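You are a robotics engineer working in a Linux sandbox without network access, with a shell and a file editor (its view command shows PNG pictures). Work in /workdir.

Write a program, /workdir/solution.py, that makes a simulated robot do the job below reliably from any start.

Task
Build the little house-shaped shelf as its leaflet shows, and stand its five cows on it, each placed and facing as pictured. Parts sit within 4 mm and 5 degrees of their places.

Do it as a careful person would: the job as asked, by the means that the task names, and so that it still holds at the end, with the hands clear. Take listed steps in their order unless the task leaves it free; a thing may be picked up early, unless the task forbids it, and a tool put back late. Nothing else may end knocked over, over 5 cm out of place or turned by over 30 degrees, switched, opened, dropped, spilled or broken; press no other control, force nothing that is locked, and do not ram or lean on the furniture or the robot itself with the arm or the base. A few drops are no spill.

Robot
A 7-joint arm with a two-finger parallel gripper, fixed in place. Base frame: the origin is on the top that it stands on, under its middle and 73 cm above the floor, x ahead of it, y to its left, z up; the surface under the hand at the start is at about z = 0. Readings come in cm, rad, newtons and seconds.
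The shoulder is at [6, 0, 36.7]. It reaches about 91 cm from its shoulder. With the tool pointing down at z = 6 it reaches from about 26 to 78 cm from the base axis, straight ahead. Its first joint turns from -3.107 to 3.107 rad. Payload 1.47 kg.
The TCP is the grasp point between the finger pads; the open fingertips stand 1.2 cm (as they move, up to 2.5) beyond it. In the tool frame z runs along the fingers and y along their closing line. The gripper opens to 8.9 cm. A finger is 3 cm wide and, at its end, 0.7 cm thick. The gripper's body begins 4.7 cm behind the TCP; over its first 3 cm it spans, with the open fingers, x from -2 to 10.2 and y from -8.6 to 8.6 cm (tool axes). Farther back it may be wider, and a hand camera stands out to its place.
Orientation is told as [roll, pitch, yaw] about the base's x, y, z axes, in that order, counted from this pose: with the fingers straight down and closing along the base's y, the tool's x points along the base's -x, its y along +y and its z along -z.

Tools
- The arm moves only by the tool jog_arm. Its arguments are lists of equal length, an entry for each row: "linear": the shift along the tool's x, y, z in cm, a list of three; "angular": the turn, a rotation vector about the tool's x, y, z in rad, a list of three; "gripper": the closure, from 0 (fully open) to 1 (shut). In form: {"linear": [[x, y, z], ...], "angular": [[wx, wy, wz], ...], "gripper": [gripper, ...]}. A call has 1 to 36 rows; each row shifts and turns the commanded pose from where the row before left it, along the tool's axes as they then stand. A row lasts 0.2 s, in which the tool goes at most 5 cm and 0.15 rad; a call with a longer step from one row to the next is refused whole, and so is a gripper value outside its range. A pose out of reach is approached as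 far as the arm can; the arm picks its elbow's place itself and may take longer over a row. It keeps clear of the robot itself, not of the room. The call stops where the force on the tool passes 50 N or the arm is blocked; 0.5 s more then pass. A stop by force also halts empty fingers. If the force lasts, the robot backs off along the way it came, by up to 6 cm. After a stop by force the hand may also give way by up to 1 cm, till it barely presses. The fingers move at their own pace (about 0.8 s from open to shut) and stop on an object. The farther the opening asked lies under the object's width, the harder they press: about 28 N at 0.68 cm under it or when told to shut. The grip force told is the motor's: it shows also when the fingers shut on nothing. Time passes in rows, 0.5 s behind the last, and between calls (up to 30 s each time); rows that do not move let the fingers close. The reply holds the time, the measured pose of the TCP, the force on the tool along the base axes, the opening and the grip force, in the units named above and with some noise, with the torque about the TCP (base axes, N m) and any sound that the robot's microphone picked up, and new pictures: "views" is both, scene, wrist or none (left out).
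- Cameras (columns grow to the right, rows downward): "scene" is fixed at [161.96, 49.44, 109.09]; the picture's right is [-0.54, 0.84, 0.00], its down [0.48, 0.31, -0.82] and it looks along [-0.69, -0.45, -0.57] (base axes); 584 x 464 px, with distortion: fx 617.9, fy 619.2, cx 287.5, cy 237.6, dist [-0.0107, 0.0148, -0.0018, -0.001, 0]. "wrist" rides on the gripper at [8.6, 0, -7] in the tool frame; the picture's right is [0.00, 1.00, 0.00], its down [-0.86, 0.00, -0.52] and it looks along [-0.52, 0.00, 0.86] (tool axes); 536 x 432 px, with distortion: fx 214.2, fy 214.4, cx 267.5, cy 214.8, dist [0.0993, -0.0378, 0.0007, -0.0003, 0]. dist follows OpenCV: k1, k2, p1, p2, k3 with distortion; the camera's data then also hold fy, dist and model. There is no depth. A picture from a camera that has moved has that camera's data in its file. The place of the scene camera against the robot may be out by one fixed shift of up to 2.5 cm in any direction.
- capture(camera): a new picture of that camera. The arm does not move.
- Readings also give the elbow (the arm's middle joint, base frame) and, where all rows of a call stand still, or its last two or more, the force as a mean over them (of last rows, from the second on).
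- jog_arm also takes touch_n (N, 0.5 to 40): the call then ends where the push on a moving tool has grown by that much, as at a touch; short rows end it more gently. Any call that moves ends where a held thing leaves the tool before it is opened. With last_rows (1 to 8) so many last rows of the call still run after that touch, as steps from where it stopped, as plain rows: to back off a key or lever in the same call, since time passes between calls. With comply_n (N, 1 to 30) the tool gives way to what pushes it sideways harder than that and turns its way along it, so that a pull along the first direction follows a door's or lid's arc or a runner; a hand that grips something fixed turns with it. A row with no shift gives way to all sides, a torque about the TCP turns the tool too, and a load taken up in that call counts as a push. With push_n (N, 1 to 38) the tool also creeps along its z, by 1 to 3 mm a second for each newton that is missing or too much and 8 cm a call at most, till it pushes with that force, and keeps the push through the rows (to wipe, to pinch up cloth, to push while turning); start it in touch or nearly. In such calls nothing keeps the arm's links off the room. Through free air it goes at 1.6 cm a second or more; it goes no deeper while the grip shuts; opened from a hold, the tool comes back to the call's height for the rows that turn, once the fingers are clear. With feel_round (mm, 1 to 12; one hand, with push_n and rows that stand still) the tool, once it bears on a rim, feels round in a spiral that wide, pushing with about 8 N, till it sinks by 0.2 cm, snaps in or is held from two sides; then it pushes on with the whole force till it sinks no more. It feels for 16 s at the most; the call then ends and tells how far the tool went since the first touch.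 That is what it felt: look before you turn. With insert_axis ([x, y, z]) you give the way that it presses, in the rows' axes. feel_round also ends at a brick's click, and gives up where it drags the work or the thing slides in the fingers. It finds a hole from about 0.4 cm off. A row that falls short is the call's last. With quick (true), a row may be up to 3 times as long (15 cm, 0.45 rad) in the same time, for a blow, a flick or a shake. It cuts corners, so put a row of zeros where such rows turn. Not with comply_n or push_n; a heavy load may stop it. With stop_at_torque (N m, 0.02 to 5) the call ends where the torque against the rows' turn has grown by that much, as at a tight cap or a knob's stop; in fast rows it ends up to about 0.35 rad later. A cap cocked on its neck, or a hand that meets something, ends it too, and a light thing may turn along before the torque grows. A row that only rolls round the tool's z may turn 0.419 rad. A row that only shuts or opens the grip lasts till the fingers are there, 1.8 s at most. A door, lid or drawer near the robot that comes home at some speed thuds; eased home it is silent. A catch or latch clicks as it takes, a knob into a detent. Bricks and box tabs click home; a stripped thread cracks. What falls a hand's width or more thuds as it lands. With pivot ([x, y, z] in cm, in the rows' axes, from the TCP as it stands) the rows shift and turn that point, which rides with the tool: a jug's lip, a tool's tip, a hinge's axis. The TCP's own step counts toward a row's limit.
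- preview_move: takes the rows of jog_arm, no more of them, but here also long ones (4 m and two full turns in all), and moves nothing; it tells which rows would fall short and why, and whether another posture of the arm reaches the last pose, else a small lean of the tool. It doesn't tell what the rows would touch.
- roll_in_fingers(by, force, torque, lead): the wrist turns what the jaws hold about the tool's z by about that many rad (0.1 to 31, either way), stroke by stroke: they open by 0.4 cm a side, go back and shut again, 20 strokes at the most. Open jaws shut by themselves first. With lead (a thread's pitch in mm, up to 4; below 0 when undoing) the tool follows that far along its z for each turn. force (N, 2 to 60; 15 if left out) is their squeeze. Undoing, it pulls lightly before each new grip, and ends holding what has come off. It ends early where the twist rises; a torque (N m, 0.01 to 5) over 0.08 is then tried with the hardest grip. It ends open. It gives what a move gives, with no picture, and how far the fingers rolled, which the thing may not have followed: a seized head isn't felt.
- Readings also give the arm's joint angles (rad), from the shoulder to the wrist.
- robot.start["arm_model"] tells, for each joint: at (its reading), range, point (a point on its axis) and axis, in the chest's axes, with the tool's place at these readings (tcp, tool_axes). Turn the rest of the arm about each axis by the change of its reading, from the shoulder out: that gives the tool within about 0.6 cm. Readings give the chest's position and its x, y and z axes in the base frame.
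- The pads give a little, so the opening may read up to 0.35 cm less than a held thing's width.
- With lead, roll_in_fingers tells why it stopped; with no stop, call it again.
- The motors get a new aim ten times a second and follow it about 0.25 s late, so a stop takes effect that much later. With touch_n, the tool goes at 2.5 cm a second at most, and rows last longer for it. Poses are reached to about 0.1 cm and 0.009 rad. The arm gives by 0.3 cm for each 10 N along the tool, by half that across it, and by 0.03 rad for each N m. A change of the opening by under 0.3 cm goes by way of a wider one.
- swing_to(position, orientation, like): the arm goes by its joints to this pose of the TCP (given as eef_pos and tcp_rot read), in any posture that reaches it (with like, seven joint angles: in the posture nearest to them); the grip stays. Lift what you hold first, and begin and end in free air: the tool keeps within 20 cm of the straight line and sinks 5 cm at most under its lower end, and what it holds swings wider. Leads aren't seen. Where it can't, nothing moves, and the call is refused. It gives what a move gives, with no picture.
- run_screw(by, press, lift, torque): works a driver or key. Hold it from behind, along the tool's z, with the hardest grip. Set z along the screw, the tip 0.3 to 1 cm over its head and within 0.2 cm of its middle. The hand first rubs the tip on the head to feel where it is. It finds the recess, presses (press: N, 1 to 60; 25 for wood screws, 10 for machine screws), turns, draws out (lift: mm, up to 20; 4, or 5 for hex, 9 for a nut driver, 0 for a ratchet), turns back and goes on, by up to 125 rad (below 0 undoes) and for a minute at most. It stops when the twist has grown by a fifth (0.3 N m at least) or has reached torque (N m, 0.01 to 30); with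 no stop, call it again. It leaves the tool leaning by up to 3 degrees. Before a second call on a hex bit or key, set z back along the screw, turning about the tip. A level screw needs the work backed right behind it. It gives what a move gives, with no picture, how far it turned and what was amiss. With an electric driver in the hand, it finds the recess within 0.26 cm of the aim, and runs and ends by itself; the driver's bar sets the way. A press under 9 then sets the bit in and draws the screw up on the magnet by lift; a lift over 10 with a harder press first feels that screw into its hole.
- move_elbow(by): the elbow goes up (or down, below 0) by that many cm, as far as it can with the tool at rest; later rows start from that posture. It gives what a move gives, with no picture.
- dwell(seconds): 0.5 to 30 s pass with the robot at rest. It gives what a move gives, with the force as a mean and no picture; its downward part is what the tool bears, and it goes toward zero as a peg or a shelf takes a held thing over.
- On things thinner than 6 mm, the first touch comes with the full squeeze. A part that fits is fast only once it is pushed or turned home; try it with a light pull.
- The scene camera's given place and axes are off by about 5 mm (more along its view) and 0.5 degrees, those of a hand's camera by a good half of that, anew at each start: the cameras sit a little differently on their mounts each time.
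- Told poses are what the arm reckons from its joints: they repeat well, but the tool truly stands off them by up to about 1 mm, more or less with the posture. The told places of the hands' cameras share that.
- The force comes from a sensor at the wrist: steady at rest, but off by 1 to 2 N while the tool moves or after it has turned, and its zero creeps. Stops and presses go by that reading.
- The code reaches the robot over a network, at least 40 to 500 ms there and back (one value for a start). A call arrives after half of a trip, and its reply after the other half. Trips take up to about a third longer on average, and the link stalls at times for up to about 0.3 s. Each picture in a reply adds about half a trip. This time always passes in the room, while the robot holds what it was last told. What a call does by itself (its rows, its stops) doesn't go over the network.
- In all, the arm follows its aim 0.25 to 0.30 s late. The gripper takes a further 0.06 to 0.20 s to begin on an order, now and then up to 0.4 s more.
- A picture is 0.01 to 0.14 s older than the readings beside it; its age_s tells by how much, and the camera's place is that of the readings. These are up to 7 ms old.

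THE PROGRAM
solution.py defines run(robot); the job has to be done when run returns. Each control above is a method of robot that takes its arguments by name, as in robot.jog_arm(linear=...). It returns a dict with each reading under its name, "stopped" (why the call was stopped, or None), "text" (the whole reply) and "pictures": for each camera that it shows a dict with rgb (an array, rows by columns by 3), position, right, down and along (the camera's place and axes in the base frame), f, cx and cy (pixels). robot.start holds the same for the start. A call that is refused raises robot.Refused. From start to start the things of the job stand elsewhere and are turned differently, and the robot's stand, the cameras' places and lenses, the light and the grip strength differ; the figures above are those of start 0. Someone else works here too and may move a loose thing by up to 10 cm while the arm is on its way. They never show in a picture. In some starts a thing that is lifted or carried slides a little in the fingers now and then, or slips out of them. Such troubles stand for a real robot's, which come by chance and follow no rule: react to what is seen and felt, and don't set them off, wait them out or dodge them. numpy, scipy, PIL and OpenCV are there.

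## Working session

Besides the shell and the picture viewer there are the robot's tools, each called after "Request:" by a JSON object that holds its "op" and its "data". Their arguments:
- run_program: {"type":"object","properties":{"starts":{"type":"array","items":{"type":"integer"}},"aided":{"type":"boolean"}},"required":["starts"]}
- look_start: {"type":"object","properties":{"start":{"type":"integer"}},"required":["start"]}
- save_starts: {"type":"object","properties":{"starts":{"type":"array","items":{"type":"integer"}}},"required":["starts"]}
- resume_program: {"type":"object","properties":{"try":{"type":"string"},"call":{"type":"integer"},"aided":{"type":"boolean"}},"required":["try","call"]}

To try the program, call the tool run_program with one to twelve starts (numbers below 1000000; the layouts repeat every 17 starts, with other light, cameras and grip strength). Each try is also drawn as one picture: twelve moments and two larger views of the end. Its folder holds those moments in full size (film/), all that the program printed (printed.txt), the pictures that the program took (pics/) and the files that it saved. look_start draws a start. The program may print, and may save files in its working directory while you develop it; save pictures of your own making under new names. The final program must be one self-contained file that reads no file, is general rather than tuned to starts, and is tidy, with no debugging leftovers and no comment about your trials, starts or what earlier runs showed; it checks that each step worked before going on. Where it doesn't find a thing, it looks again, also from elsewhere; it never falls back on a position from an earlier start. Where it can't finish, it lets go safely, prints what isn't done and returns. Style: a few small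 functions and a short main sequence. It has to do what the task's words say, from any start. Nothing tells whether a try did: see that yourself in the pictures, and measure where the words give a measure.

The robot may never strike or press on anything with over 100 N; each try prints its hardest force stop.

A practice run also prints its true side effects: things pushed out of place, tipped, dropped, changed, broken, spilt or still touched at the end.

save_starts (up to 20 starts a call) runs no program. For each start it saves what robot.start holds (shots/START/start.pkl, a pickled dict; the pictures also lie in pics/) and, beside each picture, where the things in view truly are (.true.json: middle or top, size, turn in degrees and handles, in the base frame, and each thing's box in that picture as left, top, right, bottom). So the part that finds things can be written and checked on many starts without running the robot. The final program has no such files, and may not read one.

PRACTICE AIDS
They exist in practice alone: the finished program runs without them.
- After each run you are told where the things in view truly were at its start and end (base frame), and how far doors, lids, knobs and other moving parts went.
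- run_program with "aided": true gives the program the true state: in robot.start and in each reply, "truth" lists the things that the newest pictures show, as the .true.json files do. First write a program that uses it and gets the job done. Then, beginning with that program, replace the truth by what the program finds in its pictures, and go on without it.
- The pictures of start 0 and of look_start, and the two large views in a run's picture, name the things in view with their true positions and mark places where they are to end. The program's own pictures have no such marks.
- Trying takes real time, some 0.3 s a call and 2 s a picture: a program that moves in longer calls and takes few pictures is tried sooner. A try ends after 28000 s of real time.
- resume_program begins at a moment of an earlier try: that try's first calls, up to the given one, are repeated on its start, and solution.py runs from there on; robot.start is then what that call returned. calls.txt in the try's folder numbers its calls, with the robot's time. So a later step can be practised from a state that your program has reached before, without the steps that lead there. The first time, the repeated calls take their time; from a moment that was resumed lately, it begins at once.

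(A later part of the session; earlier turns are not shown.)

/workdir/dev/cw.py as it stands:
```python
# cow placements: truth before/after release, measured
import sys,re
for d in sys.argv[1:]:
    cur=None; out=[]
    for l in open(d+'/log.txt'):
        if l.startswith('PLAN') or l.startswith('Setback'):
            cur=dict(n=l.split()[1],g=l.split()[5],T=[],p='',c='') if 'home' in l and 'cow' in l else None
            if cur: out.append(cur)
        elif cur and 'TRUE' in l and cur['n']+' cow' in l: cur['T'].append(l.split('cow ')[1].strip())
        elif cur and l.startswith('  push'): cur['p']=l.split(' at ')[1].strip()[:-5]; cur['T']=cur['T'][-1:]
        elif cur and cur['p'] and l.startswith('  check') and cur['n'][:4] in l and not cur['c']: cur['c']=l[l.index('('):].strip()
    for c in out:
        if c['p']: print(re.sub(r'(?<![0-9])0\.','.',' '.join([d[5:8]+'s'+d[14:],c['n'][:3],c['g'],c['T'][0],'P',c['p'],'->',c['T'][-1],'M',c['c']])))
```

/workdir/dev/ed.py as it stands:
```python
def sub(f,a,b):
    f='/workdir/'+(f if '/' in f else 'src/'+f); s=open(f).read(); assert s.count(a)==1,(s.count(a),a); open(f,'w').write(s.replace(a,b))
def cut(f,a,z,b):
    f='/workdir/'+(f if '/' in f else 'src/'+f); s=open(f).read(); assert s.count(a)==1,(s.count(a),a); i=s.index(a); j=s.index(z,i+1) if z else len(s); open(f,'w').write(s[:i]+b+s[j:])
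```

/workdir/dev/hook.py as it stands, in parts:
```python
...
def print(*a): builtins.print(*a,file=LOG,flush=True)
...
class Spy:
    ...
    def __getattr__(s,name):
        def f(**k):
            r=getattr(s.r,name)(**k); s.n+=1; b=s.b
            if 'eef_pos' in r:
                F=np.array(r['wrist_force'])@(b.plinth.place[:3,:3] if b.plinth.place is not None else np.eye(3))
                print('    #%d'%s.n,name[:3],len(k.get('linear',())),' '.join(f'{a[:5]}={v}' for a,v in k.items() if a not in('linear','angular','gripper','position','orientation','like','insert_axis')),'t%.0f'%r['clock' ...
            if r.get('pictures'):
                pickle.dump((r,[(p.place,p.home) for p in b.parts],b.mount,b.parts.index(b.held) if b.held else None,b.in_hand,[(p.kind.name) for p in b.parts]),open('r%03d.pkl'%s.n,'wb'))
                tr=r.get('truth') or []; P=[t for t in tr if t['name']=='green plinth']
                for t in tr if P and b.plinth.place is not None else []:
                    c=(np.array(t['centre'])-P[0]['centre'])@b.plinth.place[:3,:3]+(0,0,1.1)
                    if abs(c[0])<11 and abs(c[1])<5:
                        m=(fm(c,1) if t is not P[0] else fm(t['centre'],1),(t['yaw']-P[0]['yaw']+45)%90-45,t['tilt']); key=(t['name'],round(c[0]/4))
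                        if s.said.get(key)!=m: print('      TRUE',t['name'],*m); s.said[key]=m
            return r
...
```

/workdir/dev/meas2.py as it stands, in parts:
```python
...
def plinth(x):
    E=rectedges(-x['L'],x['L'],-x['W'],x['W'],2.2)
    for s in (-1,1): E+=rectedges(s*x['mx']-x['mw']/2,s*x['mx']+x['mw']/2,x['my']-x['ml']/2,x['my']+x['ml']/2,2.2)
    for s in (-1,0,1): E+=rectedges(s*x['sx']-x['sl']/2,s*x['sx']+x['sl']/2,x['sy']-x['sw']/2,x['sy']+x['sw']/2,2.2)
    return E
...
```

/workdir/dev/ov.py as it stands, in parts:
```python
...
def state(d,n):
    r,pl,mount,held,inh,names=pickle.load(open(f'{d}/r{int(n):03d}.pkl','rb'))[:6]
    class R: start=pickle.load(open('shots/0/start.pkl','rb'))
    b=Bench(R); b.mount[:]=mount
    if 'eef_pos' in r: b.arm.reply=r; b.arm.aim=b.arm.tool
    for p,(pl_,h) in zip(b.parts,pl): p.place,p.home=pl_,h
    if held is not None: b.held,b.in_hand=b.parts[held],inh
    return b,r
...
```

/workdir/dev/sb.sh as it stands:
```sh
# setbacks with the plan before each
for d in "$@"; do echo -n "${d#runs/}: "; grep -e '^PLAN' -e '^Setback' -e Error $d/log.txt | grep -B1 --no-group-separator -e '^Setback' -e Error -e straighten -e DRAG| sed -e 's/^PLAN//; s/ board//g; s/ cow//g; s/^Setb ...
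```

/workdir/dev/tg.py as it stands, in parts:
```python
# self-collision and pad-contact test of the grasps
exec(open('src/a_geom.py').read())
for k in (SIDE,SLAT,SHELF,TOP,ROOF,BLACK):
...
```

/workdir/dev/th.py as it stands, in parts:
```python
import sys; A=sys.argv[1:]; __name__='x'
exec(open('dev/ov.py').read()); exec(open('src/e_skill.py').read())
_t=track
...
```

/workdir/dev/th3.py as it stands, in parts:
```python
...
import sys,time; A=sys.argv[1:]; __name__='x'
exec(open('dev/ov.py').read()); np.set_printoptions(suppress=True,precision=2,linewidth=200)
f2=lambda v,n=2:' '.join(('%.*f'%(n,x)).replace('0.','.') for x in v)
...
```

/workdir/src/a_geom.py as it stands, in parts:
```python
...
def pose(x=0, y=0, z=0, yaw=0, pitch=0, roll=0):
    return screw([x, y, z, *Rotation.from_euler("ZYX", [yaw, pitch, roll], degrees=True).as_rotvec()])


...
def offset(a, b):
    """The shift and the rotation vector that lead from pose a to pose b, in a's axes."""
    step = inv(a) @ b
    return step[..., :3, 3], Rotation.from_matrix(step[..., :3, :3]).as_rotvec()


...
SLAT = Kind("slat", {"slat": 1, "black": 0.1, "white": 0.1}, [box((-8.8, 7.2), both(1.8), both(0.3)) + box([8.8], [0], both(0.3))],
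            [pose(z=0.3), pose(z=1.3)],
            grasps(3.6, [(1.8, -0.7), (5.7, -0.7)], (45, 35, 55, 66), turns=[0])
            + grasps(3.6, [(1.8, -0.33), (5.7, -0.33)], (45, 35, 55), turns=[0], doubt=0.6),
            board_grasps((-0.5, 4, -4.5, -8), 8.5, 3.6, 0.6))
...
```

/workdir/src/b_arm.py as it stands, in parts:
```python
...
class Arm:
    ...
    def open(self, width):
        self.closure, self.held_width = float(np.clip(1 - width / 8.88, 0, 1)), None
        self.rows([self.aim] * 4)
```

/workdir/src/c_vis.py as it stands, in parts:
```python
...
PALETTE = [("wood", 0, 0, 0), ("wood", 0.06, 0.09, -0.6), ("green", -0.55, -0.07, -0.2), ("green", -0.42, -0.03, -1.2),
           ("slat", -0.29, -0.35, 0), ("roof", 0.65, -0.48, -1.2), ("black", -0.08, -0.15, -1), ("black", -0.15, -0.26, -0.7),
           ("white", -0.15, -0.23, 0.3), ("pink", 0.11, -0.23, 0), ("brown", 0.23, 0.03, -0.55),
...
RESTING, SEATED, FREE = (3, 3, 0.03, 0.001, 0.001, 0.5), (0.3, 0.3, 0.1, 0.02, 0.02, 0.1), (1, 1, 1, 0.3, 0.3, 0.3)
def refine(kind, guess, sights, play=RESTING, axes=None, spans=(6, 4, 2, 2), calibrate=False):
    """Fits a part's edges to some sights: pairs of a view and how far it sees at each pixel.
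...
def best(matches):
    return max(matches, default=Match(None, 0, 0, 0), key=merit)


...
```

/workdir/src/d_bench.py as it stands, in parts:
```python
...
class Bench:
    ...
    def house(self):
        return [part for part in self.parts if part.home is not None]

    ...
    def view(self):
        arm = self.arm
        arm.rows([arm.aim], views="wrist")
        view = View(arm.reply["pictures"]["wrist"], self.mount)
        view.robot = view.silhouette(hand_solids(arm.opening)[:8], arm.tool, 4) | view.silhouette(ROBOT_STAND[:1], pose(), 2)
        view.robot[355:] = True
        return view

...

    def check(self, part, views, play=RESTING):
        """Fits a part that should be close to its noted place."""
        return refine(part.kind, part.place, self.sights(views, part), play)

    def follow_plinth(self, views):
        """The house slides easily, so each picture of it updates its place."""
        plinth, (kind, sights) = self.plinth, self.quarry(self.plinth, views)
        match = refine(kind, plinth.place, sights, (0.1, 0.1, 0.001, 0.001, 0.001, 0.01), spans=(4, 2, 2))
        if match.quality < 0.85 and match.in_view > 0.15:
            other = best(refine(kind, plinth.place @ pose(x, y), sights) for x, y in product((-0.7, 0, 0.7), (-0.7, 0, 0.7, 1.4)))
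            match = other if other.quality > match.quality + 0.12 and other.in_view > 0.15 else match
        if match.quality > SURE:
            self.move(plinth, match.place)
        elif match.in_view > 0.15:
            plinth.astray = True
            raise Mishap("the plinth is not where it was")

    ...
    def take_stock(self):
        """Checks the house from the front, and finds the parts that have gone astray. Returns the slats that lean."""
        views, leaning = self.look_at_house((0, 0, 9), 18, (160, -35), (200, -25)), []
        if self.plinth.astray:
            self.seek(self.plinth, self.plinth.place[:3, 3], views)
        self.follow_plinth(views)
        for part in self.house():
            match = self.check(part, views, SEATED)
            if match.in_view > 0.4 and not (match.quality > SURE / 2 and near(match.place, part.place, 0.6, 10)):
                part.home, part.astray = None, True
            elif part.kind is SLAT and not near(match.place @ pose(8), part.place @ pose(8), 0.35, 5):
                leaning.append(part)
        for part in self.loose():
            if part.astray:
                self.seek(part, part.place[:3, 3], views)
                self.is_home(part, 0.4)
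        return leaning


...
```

```bash
cd /workdir
cat > dev/ts.py <<'EOF'
# stock views: measured vs true for house members.  ts.py 016s17:n1,n2 ...
import sys,time; A=sys.argv[1:]; __name__='x'
exec(open('dev/ov.py').read()); f2=lambda v,n=2:' '.join(('%.*f'%(n,x)).replace('0.','.') for x in v)
for a in A:
    d,ns=a.split(':'); V=[]; T=[]
    for n in ns.split(','):
        b,r=state('runs/'+d.replace('s','_start'),n); b.arm.rows=lambda *a,**k:None; V.append(b.view()); T+=r.get('truth',[])
    b.follow_plinth(V); o=[]; P=[t for t in T if t['name']=='green plinth'][0]
    for p in b.house():
        m=b.inspect(p,V); c=[(np.array(t['centre'])-P['centre'])@b.plinth.place[:3,:3]-p.home[:3,3] for t in T if p.kind.name in t['name']]
        o.append('%s q%s (%s|%s)%s'%(p.kind.name[:3],f2(m[1:3],1),f2((inv(b.plinth.place)@m.place-p.home)[:2,3]),f2(min(c,key=norm)[:2],1) if c else '',f2([np.degrees(norm(offset(m.place,p.place)[1]))],1)))
    print(a,*o)
EOF
cd dev; cat > p.py <<'EOF'
from ed import *
g,a,c,d,pl,e='a_geom.py','b_arm.py','c_vis.py','d_bench.py','d_plan.py','e_skill.py'
sub(c,'("slat", -0.29, -0.35, 0), ("roof"','("slat", -0.29, -0.35, 0), ("slat", -0.26, -0.24, -0.55),\n           ("roof"')
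cut(d,'    def check(','    def follow_plinth','''    def check(self, part, views):
        """Fits a part that should lie close to its noted place."""
        return refine(part.kind, part.place, self.sights(views, part))

    def inspect(self, part, views):
        """Fits a part that should sit in the house. A slat may lean in its slot."""
        sights = self.sights(views, part)
        if part.kind is not SLAT:
            return refine(part.kind, part.place, sights, SEATED)
        foot = part.place @ pose(-8)
        return best(refine(SLAT, foot @ pose(pitch=lean) @ pose(8), sights, (0.2, 0.05, 0.02, 0.005, 0.05, 0.02), foot) for lean in (0, 2, -2))

''')
sub(d,'match = self.check(part, views, SEATED)','match = self.inspect(part, views)')
EOF
python p.py; cd ..; for s in 17 23; do grep 'views=' runs/016_start$s/log.txt | awk '{printf "%s ",$1}' | tr -d '#' | tr ' ' '\n' | awk -v s=$s '(s==17&&(($1>400&&$1<490)||($1>690&&$1<760)||$1>860))||(s==23&&(($1>325&&$1<340)||$1>596&&$1<610))' | tr '\n' ' '; echo; done
```

```text
402 407 410 415 418 421 447 458 462 469 471 476 479 484 487 693 696 699 727 731 740 743 746 861 865 869 871 
327 334 336 601 603 608 
```

```bash
cd /workdir; python dev/ts.py 016s17:407,410 016s17:476,479 016s17:743,746 016s17:869,871 016s23:334,336 016s23:601,603; rm -f v/a.png;  python dev/ov.py v/a.png 016s17:476,479,869-,871-
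```

```text
016s17:407,410 she q1.0 .2 (-.00 -.03|-.0 -.0).5 sid q1.0 .5 (-.02 .01|-.0 .0).6 sid q1.0 .5 (-.00 -.00|.0 .0).5 sla q.8 .4 (-.01 -.03|.0 .1).2 sla q.8 .5 (.02 -.08|.0 .0).6 sla q.8 .5 (.01 -.05|.0 .0).4 pin q.9 .6 (-.09 -.14|-.1 -.1)2.0 bla q.6 .6 (.00 -.20|.1 -.2)1.9
016s17:476,479 she q.9 .1 (-.00 .00|-.0 -.0).8 sid q1.0 .5 (-.03 .03|-.0 .0).7 sid q1.0 .5 (.01 .01|.0 .0).5 sla q.8 .4 (-.01 -.03|.0 .1).2 sla q.9 .4 (.02 -.05|.0 .0).4 sla q.8 .4 (.01 -.03|.0 .0).2 pin q.9 .6 (-.09 -.13|-.1 -.1)2.3 bro q.9 1.0 (.18 -.13|.2 -.1)1.2 bla q.6 .6 (-.02 -.22|.1 -.2)1.6
016s17:743,746 she q.8 .1 (-.00 -.01|.0 .1).2 sid q1.0 .5 (-.01 .03|.1 -.0).3 sid q1.0 .4 (.02 .03|-.0 .0).5 sla q.9 .4 (-.03 -.23|.0 -.3)1.7 sla q.9 .4 (.02 -.04|.1 -.0).3 sla q.8 .4 (.00 .17|.0 .3)1.2 pin q.9 .6 (-.11 -.16|-.1 -.1)1.8 bro q.9 1.0 (.24 .02|.3 .0).8 whi q.9 1.0 (.01 -.21|-.0 -.2)3.3 bla q.7 .6 (-.10 -.22|-.1 -.2)2.0
016s17:869,871 roo q.6 .6 (.02 .09|.0 -.0).3 top q.8 .4 (.03 .01|.0 .0).6 she q.9 .1 (.00 -.01|.0 .0).2 sid q.5 .3 (-.03 .09|.1 -.0).3 sid q.8 .3 (.04 .00|.1 .0)1.1 sla q.9 .2 (-.03 -.01|-.0 .0).2 sla q.8 .2 (-.02 -.11|.0 -.0).8 sla q.8 .1 (-.04 .02|.0 .3).3 yel q.7 1.0 (.14 -.10|.2 -.0)3.2 pin q1.0 .6 (-.08 -.12|-.1 -.1)1.5 bro q.9 1.0 (.25 .03|.4 .1)1.7 whi q.9 1.0 (.07 -.16|-.0 -.2)2.5 bla q.7 .7 (-.12 -.30|-.1 -.2)2.3
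016s23:334,336 she q1.0 .3 (-.00 -.09|.0 -.1)1.4 sid q1.0 .5 (-.00 -.04|.0 .1).7 sid q1.0 .5 (-.01 .00|.0 -.0).5 sla q.8 .4 (.01 -.03|-.0 -.0).2 pin q.9 .6 (-.05 -.10|-.1 -.1)1.4 bla q.6 .6 (.11 -.03|.1 .0)1.2
016s23:601,603 she q1.0 .2 (-.00 -.07|.0 -.1)1.3 sid q1.0 .5 (.01 -.01|.0 .1).7 sid q1.0 .5 (-.00 -.00|.0 .0).5 sla q.9 .4 (.01 -.03|-.0 .0).2 sla q.9 .5 (.00 .24|-.0 .3)1.7 sla q.9 .5 (-.01 .24|-.0 .3)1.7 pin q.9 .6 (-.06 -.09|-.1 -.1)1.5 bla q.6 .6 (.11 -.03|.1 .0).5
```

View /workdir/v/a.png

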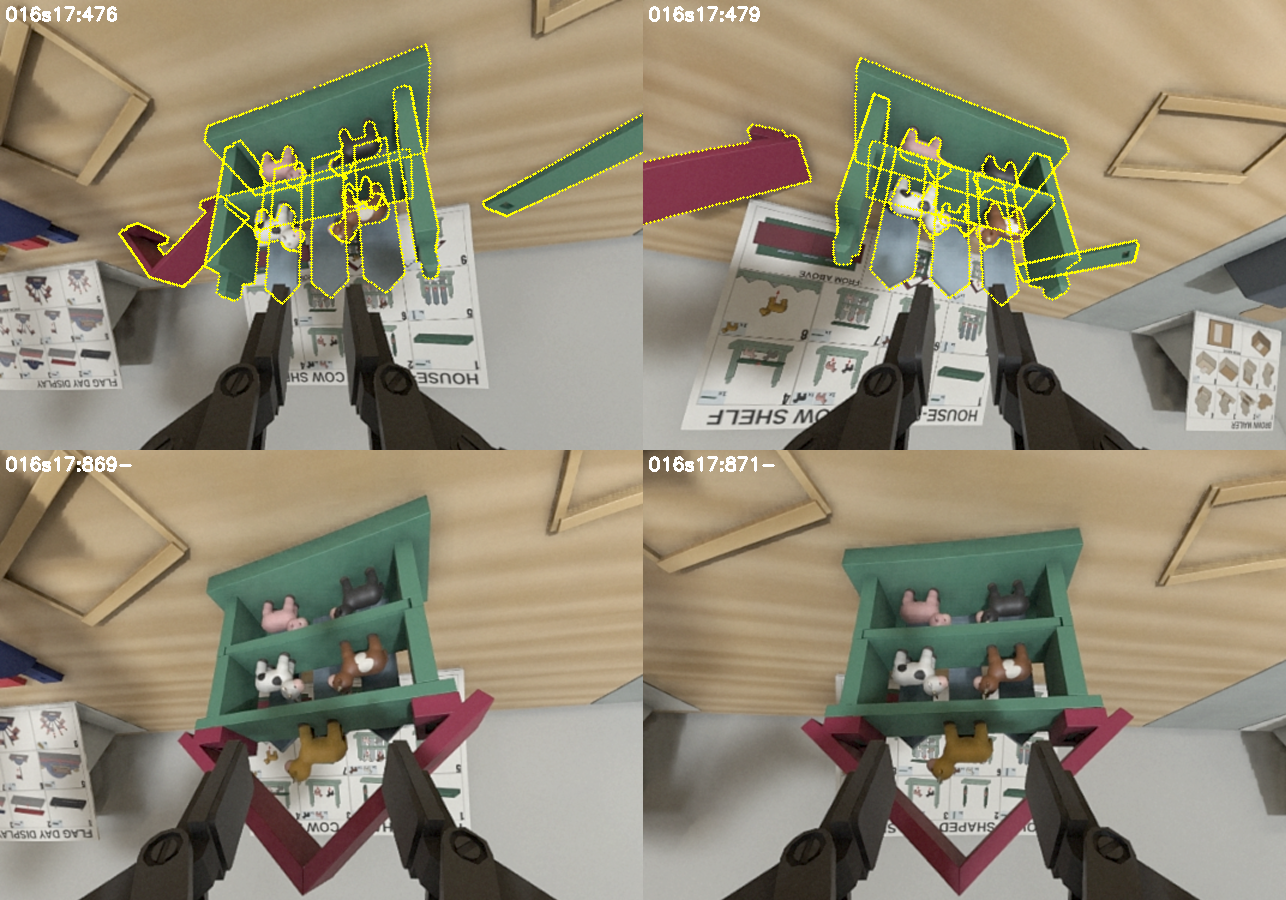

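```bash
cd /workdir && wc -l src/*.py && cat src/a_geom.py src/b_arm.py
```

```text
  287 src/a_geom.py
  110 src/b_arm.py
  230 src/c_vis.py
  294 src/d_bench.py
  158 src/d_plan.py
  293 src/e_skill.py
 1372 total
"""Builds the house-shaped cow shelf in the order of its leaflet.

Parts are found by fitting their shapes to the hand camera's pictures. Lengths are in cm and
poses are 4 x 4 matrices. In the plinth's frame x is to the right, y to the back and z up.
"""
from collections import namedtuple
from contextlib import suppress
from functools import cache, cached_property
from itertools import compress, islice, product

import cv2
import numpy as np
from numpy.linalg import inv, norm
from scipy.ndimage import gaussian_filter, map_coordinates, maximum_filter1d
from scipy.optimize import least_squares
from scipy.spatial import ConvexHull, cKDTree
from scipy.spatial.transform import Rotation


class Setback(Exception):
    """A step did not go as planned."""


class Mishap(Setback):
    """A part slipped or was moved; the same plan may work the next time."""


# ---------------------------------------------------------------- geometry

def pose(x=0, y=0, z=0, yaw=0, pitch=0, roll=0):
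    return screw([x, y, z, *Rotation.from_euler("ZYX", [yaw, pitch, roll], degrees=True).as_rotvec()])


def screw(six):
    """The pose made of a shift and a rotation vector."""
    result = np.eye(4)
    result[:3, 3], result[:3, :3] = six[:3], Rotation.from_rotvec(six[3:6]).as_matrix()
    return result


def offset(a, b):
    """The shift and the rotation vector that lead from pose a to pose b, in a's axes."""
    step = inv(a) @ b
    return step[..., :3, 3], Rotation.from_matrix(step[..., :3, :3]).as_rotvec()


def near(a, b, cm, degrees):
    shift, turn = offset(a, b)
    return norm(shift) < cm and norm(turn) < np.radians(degrees)


def up(height, place):
    return pose(z=height) @ place


def apply(poses, points):
    return np.asarray(points) @ poses[..., :3, :3].swapaxes(-1, -2) + poses[..., None, :3, 3]


def box(xs, ys, zs):
    return list(product(xs, ys, zs))


def both(value):
    return -value, value


def prism(half_width, *profile):
    return [(x, y, z) for x, z in profile for y in both(half_width)]


def capsule(*spheres):
    rays = np.array([ray for ray in product(range(-2, 3), repeat=3) if 2 in np.abs(ray)])
    return np.vstack([middle + radius * rays / norm(rays, axis=1)[:, None] for *middle, radius in spheres])


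def mirrored(solids, signs):
    return solids + [np.multiply(solid, signs) for solid in solids]


def skin(solids, spacing):
    """Points all over the surface of some convex solids."""
    points = []
    for hull in map(ConvexHull, solids):
        for corners in hull.points[hull.simplices]:
            n = int(norm(np.ptp(corners, axis=0)) / spacing) + 1
            i, j = np.triu_indices(n + 1)
            points.append(np.c_[i, j - i, n - j] @ corners / n)
    points = np.vstack([*solids, *points])
    return points[np.unique(np.round(points / spacing), axis=0, return_index=True)[1]]


# ---------------------------------------------------------------- the hand and the kit

DOWN = pose(pitch=180)
OVER = pose(roll=180)
ROBOT_STAND = [box(both(14), (-10.5, 24), (9, 10)), box((-13, -8), (17.5, 22.5), (99, 100))]
FOREARM = skin([capsule((0, 0.3, 0, 3.9), (0, -6, 0, 3.9), (0, -6, -8, 3.9), (0, 0, -24, 4.5))], 0.8)


def fingertip(opening):
    """How far the fingers reach beyond the TCP."""
    return np.sqrt(5.7 ** 2 - (opening / 2 - 0.83) ** 2) - 3.2


def hand_solids(opening):
    y, z = opening / 2, fingertip(opening)
    finger = [box(both(1.55), (y, y + 0.7), (z - 4.2, z - 0.2)) + box(both(1.35), (y, y + 0.7), [z]),
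              box(both(0.8), (y, y + 1.5), (z - 4.7, z - 1.05)),
              box(both(1.45), (y + 0.65, y + 1.6), (z - 5.3, z - 4.2)) + box(both(1.9), (0.8, 1.8), [-7.9]),
              box(both(1), [y + 1.8], [z - 4.6]) + box(both(1), (1, 5.3), [-10])
              + box(both(1), [5.55 + 0.76 * y], (-3.55 - 0.76 * y, -4.5 - 0.76 * y))]
    body = [box(both(2.2), both(3.8), [-4.7]) + box(both(3.75), both(4), [-15.5]),
            box(both(4), both(4), (-29, -15.5)), box((-5.6, -3), both(2), (-12.4, -8.65))]
    camera = [prism(1.25, (8, -8.2), (10.2, -7), (11.3, -8.9), (9.2, -10.2)),
              prism(0.5, (3.3, -12.6), (8.4, -9.1), (9, -9.9), (3.9, -13.4))]
    return mirrored(finger, (1, -1, 1)) + body + camera


@cache
def hand_skin(opening):
    return skin(hand_solids(opening), 0.5)


@cache
def hand_faces(opening):
    return [ConvexHull(solid).equations for solid in hand_solids(opening)]


def room(tool, opening, points):
    """How far the hand stays from some points."""
    points = apply(inv(tool), points).T
    return min((faces[:, :3] @ points + faces[:, 3:]).max(axis=0).min() for faces in hand_faces(opening))


class Grasp:
    """The tool's pose in a part's frame, the part's width between the pads, and how doubtful the hold is."""

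    def __init__(self, tool, width, doubt):
        self.tool, self.width, self.doubt = tool, width, doubt


def grasps(width, spots, leans, rolls=(0,), frame=np.eye(4), turns=(0, 180), doubt=0):
    """Ways to pinch a part along the frame's y, the best first.

    The pads' lowest corner lies at a spot (x, z). The hand leans toward +x and rolls toward -y.
    At turn 0 the camera is on the side of -x.
    """
    return [Grasp(frame @ pose(roll=roll) @ pose(x, 0, z, pitch=lean) @ pose(-1.55 * np.sign(lean), 0, fingertip(width), turn) @ DOWN,
                  width, doubt + abs(roll) / 50) for turn, (x, z), lean, roll in product(turns, spots, leans, rolls)]


def board_grasps(xs, end, width, thickness, faces=(np.eye(4),)):
    """Ways to shift a board, however it lies: across a face at these xs, from an end, or by a long edge."""
    spots, result = [(x, 0.1 - thickness / 2) for x in xs], []
    for face in faces:
        result += grasps(width, spots, (0, 30, -30, 55, -55), frame=face)
        result += grasps(width, [(x, thickness / 2 - 0.35) for x in xs], (0, 15, -15), frame=face, doubt=0.5)
        for roll in (10, 20, 32):
            result += grasps(width, [(x, 0.25 - thickness / 2 - width * roll / 120) for x in xs], (0, 25, -25), both(roll), face)
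    for sign in (1, -1):
        result += grasps(width, [(0.9, -1.6), (-0.9, -1.6)], (15, -15), frame=pose(sign * end, pitch=sign * 90), doubt=0.3)
        result += grasps(thickness, [(0, -2.4)], [0], frame=pose(sign * end, pitch=sign * 90) @ pose(yaw=90), doubt=0.3)
        result += grasps(thickness, [(x, -1.4) for x in xs], (0, 30, -30), frame=pose(0, sign * width / 2, roll=-sign * 90))
    return result


class Kind:
    """A sort of part: its shape, how it may rest, the grasps to mount it and those to shift it."""

    def __init__(self, name, colours, solids, rests, firm=(), rough=(), cuts=()):
        self.name, self.colours, self.solids, self.rests = name, colours, solids, rests
        self.is_cow = name.endswith("cow")
        self.firm, self.rough, self.cuts = firm, rough, cuts

    @cached_property
    def skin(self):
        return skin(self.solids, 0.25)

    @cached_property
    def probes(self):
        return np.random.default_rng(0).choice(self.skin, 120, replace=False)

    @cached_property
    def faces(self):
        return [ConvexHull(solid).equations for solid in self.solids]

    @cached_property
    def grasps(self):
        """The firm grasps, and the rough ones in which nothing but the pads meets the part."""
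        return self.firm + [grasp for grasp in self.rough if room(grasp.tool, grasp.width + 1, self.skin[::2]) > 0.1
                            and room(grasp.tool, grasp.width - 0.8, self.skin[::2]) < -0.1]


def cow(colour, patches):
    head = 1.39, 0, 1.39, 0.89
    legs = [capsule((hoof, 0.56, -1.95, 0.47), (hip, 0.43, -0.57, 0.6)) for hoof, hip in ((-1.64, -1.75), (0.89, 0.58))]
    solids = [capsule((-1.52, 0, -0.08, 1.03), (0.48, 0, -0.06, 0.96)), capsule((0.5, 0, 0.1, 0.7), head),
              capsule(head, (2.15, 0, 1.03, 0.54)), capsule(*[(1.4, y, 1.82, 0.15) for y in both(1.23)])]
    nose_to_rump = [Grasp(pose(0.1, 0, 0.47, pitch=-13) @ pose(yaw=90 + skew, pitch=angle)
                          @ pose(side * (1.55 - depth), 0, fingertip(5.3) - depth, turn) @ DOWN, 5.3, 0.6 + abs(skew) / 50)
                    for skew, depth, angles in ((0, 0.72, range(-180, 180, 5)), (23, 0.95, both(55)), (-23, 0.95, both(55)))
                    for angle, side, turn in product(angles, (1, -1), (0, 180))]
    return Kind(colour + " cow", {"pink": 0.15, patches: 0.15, colour: 1}, solids + mirrored(legs, (1, -1, 1)),
                [pose(z=2.39)] + [pose(z=z, pitch=pitch, roll=sign * roll) for z, pitch, roll in ((1.2, -3, 86), (1.5, -17, 128)) for sign in (1, -1)],
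                grasps(2, [(-0.6, -2)], [0]) + grasps(2, [(-0.45, -2)], [18]) + grasps(2, [(-0.65, -1.4), (-0.6, -1.25)], [27]) + grasps(2, [(-0.8, -1.2)], [32]),
                grasps(2, [(-1.8, -1.9)], (-20, -40))
                + [grasp for spot, leans in (((-0.6, -1.3), (0, 24)), ((-1.9, -1.3), (-10, -25, -40)))
                   for grasp in grasps(2, [spot], leans, (12, -12, 20, -20), doubt=0.2)] + nose_to_rump
                + grasps(2, [(-0.8, -0.5), (-1.6, 0.6)], (0, -20, 20), (0, 15, -15, 28, -28), OVER, doubt=0.4)
                + [grasp for roll in both(90) for grasp in grasps(3.4, [(-1.4, -1)], (0, 30, -30), frame=pose(z=-0.72, roll=roll), doubt=0.5)])


PLINTH = Kind("plinth", {"green": 1}, [box(both(11), both(4.7), (0, 2.2))], [pose()],
              cuts=[box((x - 0.54, x + 0.54), (-2.54, 1.54), [2.2]) for x in both(8.8)]
              + [box((x - 1.84, x + 1.84), (2.61, 3.29), [2.2]) for x in (-5.2, 0, 5.2)])
SIDE = Kind("side board", {"green": 1},
            [box((-7.2, 6.6), both(2.8), (-0.7, 0.1)), box((-7.2, -0.85), both(2.8), both(0.7)),
             box((0.23, 6.6), both(2.8), both(0.7)),
             box((-8.68, -7.2), both(2), both(0.5)) + box([-8.8], both(1.88), both(0.38)),
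             box((6.6, 8.5), both(1.1), both(0.5)) + box([8.8], both(0.8), both(0.2))],
            [pose(z=z, roll=roll) for roll in (0, 180) for z in (0.7, 1.7)],
            [grasp for frame in (pose(), OVER)
             for grasp in grasps(5.6, [(2, -0.62), (5.3, -0.62)], (45, 55, 35, 25), frame=frame, turns=[0])],
            board_grasps((-3, 2.5, -6, 5.5), 6.6, 5.6, 1.4, (pose(), OVER))
            + grasps(4, [(-9, -0.4)], [0], (0, 20, -20), doubt=0.3) + grasps(2.2, [(8.4, -0.45)], [0], (0, 28, -28), doubt=0.3),
            cuts=[box((-0.85, 0.23), both(2.8), [0.7])])
SLAT = Kind("slat", {"slat": 1, "black": 0.1, "white": 0.1}, [box((-8.8, 7.2), both(1.8), both(0.3)) + box([8.8], [0], both(0.3))],
            [pose(z=0.3), pose(z=1.3)],
            grasps(3.6, [(1.8, -0.7), (5.7, -0.7)], (45, 35, 55, 66), turns=[0])
            + grasps(3.6, [(1.8, -0.33), (5.7, -0.33)], (45, 35, 55), turns=[0], doubt=0.6),
            board_grasps((-0.5, 4, -4.5, -8), 8.5, 3.6, 0.6))
SHELF = Kind("shelf board", {"green": 1},
             [box(both(8.65), both(2.55), both(0.5)) + box(both(8.4), both(2.82), both(0.35))], [pose(z=0.5)],
             grasps(5.6, [(0, -0.4), (3.8, -0.4), (-3.8, -0.4)], (0, 12, -12, 25, -25)),
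             board_grasps((0, 4, -4, 7, -7), 8.6, 5.6, 1))
TOP = Kind("top board", {"green": 1}, [box(both(10.4), both(2.8), both(0.5))], [pose(z=0.5)],
           grasps(5.6, [(2.6, -0.45), (-2.6, -0.45)], (42, -42)) + grasps(5.6, [(9, -0.4), (-9, -0.4)], [0]),
           board_grasps((0, 4, -4, 8, -8), 10.4, 5.6, 1),
           cuts=[box((x - 0.57, x + 0.57), both(1.16), [0.5]) for x in both(8.8)])
ROOF = Kind("roof", {"roof": 1},
            mirrored([prism(2.8, (0, 11.2), (0, 10), (11.5, 0.25), (12.1, 0.95)), box((7.5, 10.4), both(2.8), (0, 1.2))], (-1, 1, 1)),
            [pose(), pose(0, 5.6, 2.8, roll=90), pose(-4, 0, 8.55, pitch=139.7)],
            grasps(5.6, [(0, 8.2)], (0, 20, -20, 40, -40)),
            grasps(5.6, [(6, 3.5), (-6, 3.5)], (0, 30, -30))
            + [grasp for x, slope in ((4.5, -139.7), (-4.5, -40.3))
               for grasp in grasps(0.92, [(0, -0.2)], (45, 55, 35), frame=pose(x, 0, 6.8, pitch=slope, roll=-90))]
            + [grasp for pitch in (60, -60, 100, -100) for grasp in grasps(5.6, [(0, -2.6)], (0, 20, -20), frame=pose(z=10.6, pitch=pitch), doubt=0.3)])
BLACK, PINK, BROWN, WHITE, YELLOW = cow("black", "white"), cow("pink", "brown"), cow("brown", "white"), cow("white", "black"), cow("yellow", "pink")
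LEAFLET = Kind("leaflet", {"white": 1, "slat": 0.5}, [prism(21, (-9.65, 0), (3.85, 26.5), (4, 26.4), (-9.4, 0))], [pose()])
WALL = [box((12, 16), both(60), (59, 60))]

Fit = namedtuple("Fit", "lead_in axes depth stages stride tries room")
Step = namedtuple("Step", "kind homes fit")


def step(kind, fit, x, y, z, yaws, pitch=0):
    """A part's place on the plinth, in each of the turns that look alike.

    Where the hand has too little room, a cow may be let go tilted on two hooves. As it rights
    itself it turns a little, which is allowed for.
    """
    tilts = [pose(0, -0.5 * sign, -1.92, -1.8 * sign, roll=13 * sign) @ pose(0, 0.56 * sign, 1.92)
             for sign in (0, 1, -1) if kind.is_cow or not sign]
    return Step(kind, [pose(x, y, z, yaw, pitch) @ tilt for yaw, tilt in product(yaws, tilts)], fit)


# How a part goes in: from the lead-in point, against the z of the axes, and so deep. It is checked when
# as much is left as the stages tell. The stride is how far apart the tries at the opening are along x
# and y, and room is what the hand needs around it.
MORTISE = Fit((0, 0, 4.5), pose(), 1.6, [0.8], (0.12, 0.07), 16, 0.25)
SLOT = Fit((0, 1, 3), pose(), 1.6, [0.8], (0.03, 0.05), 30, 0.1)
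GROOVES = Fit((0, 0, 8), pose(roll=90), 5.6, [4.8, 3.6, 2.2], (0.07, 0.1), 8, 1)
TENONS = Fit((0, 0, 3.5), pose(), 2.2, [1.3], (0.15, 0.15), 7, 0.1)
TENON_ENDS = Fit((0, 0, 2.5), pose(), 1.2, [0.45], (0.15, 0.15), 8, 0.25)
STANDING = Fit((0, 0, 1.5), pose(), 0, [], (0, 0), 0, 0.27)

STEPS = [step(SIDE, MORTISE, -8.8, -0.5, 9.4, [180], -90), step(SIDE, MORTISE, 8.8, -0.5, 9.4, [0], -90),
         step(BLACK, STANDING, -4, -0.5, 4.59, [0]), step(PINK, STANDING, 4, -0.5, 4.59, [180]),
         step(SHELF, GROOVES, 0, -0.5, 9.1, [0, 180]),
         *[step(SLAT, SLOT, x, 2.95, 9.4, [90, -90], -90) for x in (-5.2, 5.2, 0)],
         step(BROWN, STANDING, -4, -0.5, 11.95, [0]), step(WHITE, STANDING, 4, -0.5, 11.95, [180]),
         step(TOP, TENONS, 0, -0.5, 16.5, [0, 180]),
         step(YELLOW, STANDING, 0, -0.5, 19.39, [0]),
         step(ROOF, TENON_ENDS, 0, -0.5, 17, [0, 180])]


# ---------------------------------------------------------------- the arm

class Arm:
    """The robot's kinematics and its plain moves."""

    def __init__(self, robot):
        self.robot, self.reply, self.closure, self.held_width = robot, robot.start, 0.0, None
        self.model = {key: np.array(robot.start["arm_model"][key], float) for key in ("at", "range", "axis", "point")}
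        self.model["axis"] /= norm(self.model["axis"], axis=1)[:, None]
        self.model["point"] += robot.start["chest position"]
        self.first = self.aim = self.tool

    @property
    def tool(self):
        return pose(*self.reply["eef_pos"], *np.degrees(self.reply["tcp_rot"])[::-1]) @ DOWN

    @property
    def joints(self):
        return np.array(self.reply["joint angles"])

    @property
    def opening(self):
        return round(self.reply["width"], 1)

    def forward(self, postures):
        """The tool's poses, and the joints' axes and places, for some postures."""
        moved, axes, points = np.tile(np.eye(4), (len(postures), 1, 1)), [], []
        for axis, point, angles in zip(self.model["axis"], self.model["point"], (postures - self.model["at"]).T):
            axes.append(moved[:, :3, :3] @ axis)
            points.append(apply(moved, [point])[:, 0])
            moved[:, :3, :3] = moved[:, :3, :3] @ Rotation.from_rotvec(np.outer(angles, axis)).as_matrix()
            moved[:, :3, 3] = points[-1] - moved[:, :3, :3] @ point
        return moved @ self.first, np.stack(axes, 1), np.stack(points, 1)

    def wrists(self, postures):
        """The forearm's poses for some postures."""
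        _, axes, points = self.forward(postures)
        return np.stack([np.cross(axes[:, 5], axes[:, 4]), axes[:, 5], axes[:, 4], points[:, 5]], axis=2)

    def solve(self, goals, seed=None):
        """Postures for some poses of the tool, near the seed or elbow-up, and which of them get there with ease."""
        goals = np.array(goals)
        low, high = self.model["range"].T + [[0.15], [-0.15]]
        low[1:4], high[2] = (-0.9, -0.9, 0.55), 0.9
        postures, keenness = np.tile([0, 0.3, 0, 1.6, 0, 1.2, 0], (len(goals), 1)), np.array([1, 1, 0.4, 1, 0.7, 1, 1])
        wrist = apply(goals, [(0, 0, -24)])[:, 0] - self.model["point"][0]
        postures[:, 0] = np.arctan2(wrist[:, 1], wrist[:, 0])
        if seed is not None:
            postures[:] = seed
        for turn in range(48 if seed is None else 24):
            tools, axes, points = self.forward(postures)
            miss = np.c_[(goals - tools)[:, :3, 3] / 30, Rotation.from_matrix((goals @ inv(tools))[:, :3, :3]).as_rotvec()]
            if seed is None and turn in (0, 1, 2, 18):
                postures[:, 6] = (postures[:, 6] + (miss[:, 3:] * axes[:, 6]).sum(axis=1) + np.pi) % (2 * np.pi) - np.pi
                continue
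            ease = np.where((postures == low) | (postures == high), 0.05, keenness)
            slopes = np.dstack([np.cross(axes, tools[:, None, :3, 3] - points) / 30, axes]) * ease[..., None]
            change = (slopes @ np.linalg.solve(slopes.swapaxes(1, 2) @ slopes + 0.002 * np.eye(6), miss[..., None]))[..., 0] * ease
            postures += change / np.maximum(1, abs(change).max(axis=1) / 0.3)[:, None]
            bounded = 6 if seed is None and turn < 18 else 7
            postures[:, :bounded] = np.clip(postures, low, high)[:, :bounded]
        return postures, abs(miss).max(axis=1) < 0.003

    def note(self, reply, aim):
        self.reply = reply
        self.aim = self.tool if reply["stopped"] else aim
        if self.held_width and ("left the tool" in (reply["stopped"] or "") or abs(self.opening - self.held_width) > 0.5):
            self.held_width = None
            raise Mishap("the part slipped out of the fingers")

    def rows(self, poses, **options):
        """Goes through the poses, one a row. Returns why it stopped early, or None."""
        for first in range(0, len(poses), 36):
            batch = np.array([self.aim, *poses[first:first + 36]])
            shifts, turns = offset(batch[:-1], batch[1:])
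            self.note(self.robot.jog_arm(linear=shifts.tolist(), angular=turns.tolist(),
                                         gripper=[self.closure] * len(shifts), **options), batch[-1])
            if self.reply["stopped"]:
                break
        return self.reply["stopped"]

    def swing(self, start, end):
        """Goes by the joints from one posture to another, in stages that keep it on that path."""
        stages = np.linspace(start, end, int(abs(end - start).max() / 1.2) + 2)
        for before, posture in zip(stages, stages[1:]):
            path = self.forward(np.linspace(before, posture, 30))[0]
            angles = Rotation.from_matrix((path[-1] @ inv(DOWN))[:3, :3]).as_euler("xyz")
            try:
                self.note(self.robot.swing_to(position=path[-1, :3, 3].tolist(), orientation=angles.tolist(), like=posture.tolist()), path[-1])
            except self.robot.Refused:
                self.rows(path)
            if self.reply["stopped"]:
                raise Setback(self.reply["stopped"])

    def go(self, goal, pace=1.5, **options):
        """Goes straight to the goal through what should be free air."""
        if not near(self.aim, goal, 0.01, 0.05) and self.line(goal, pace, **options):
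            raise Setback(self.reply["stopped"])

    def line(self, goal, pace=1.5, **options):
        """Goes straight to the goal at pace cm a row. Returns why it stopped early, or None."""
        six = np.r_[offset(self.aim, goal)]
        n = int(max(norm(six[:3]) / pace, norm(six[3:]) / 0.05)) + 1
        return self.rows([self.aim @ screw(six * (i + 1) / n) for i in range(n)], **options)

    def open(self, width):
        self.closure, self.held_width = float(np.clip(1 - width / 8.88, 0, 1)), None
        self.rows([self.aim] * 4)
```

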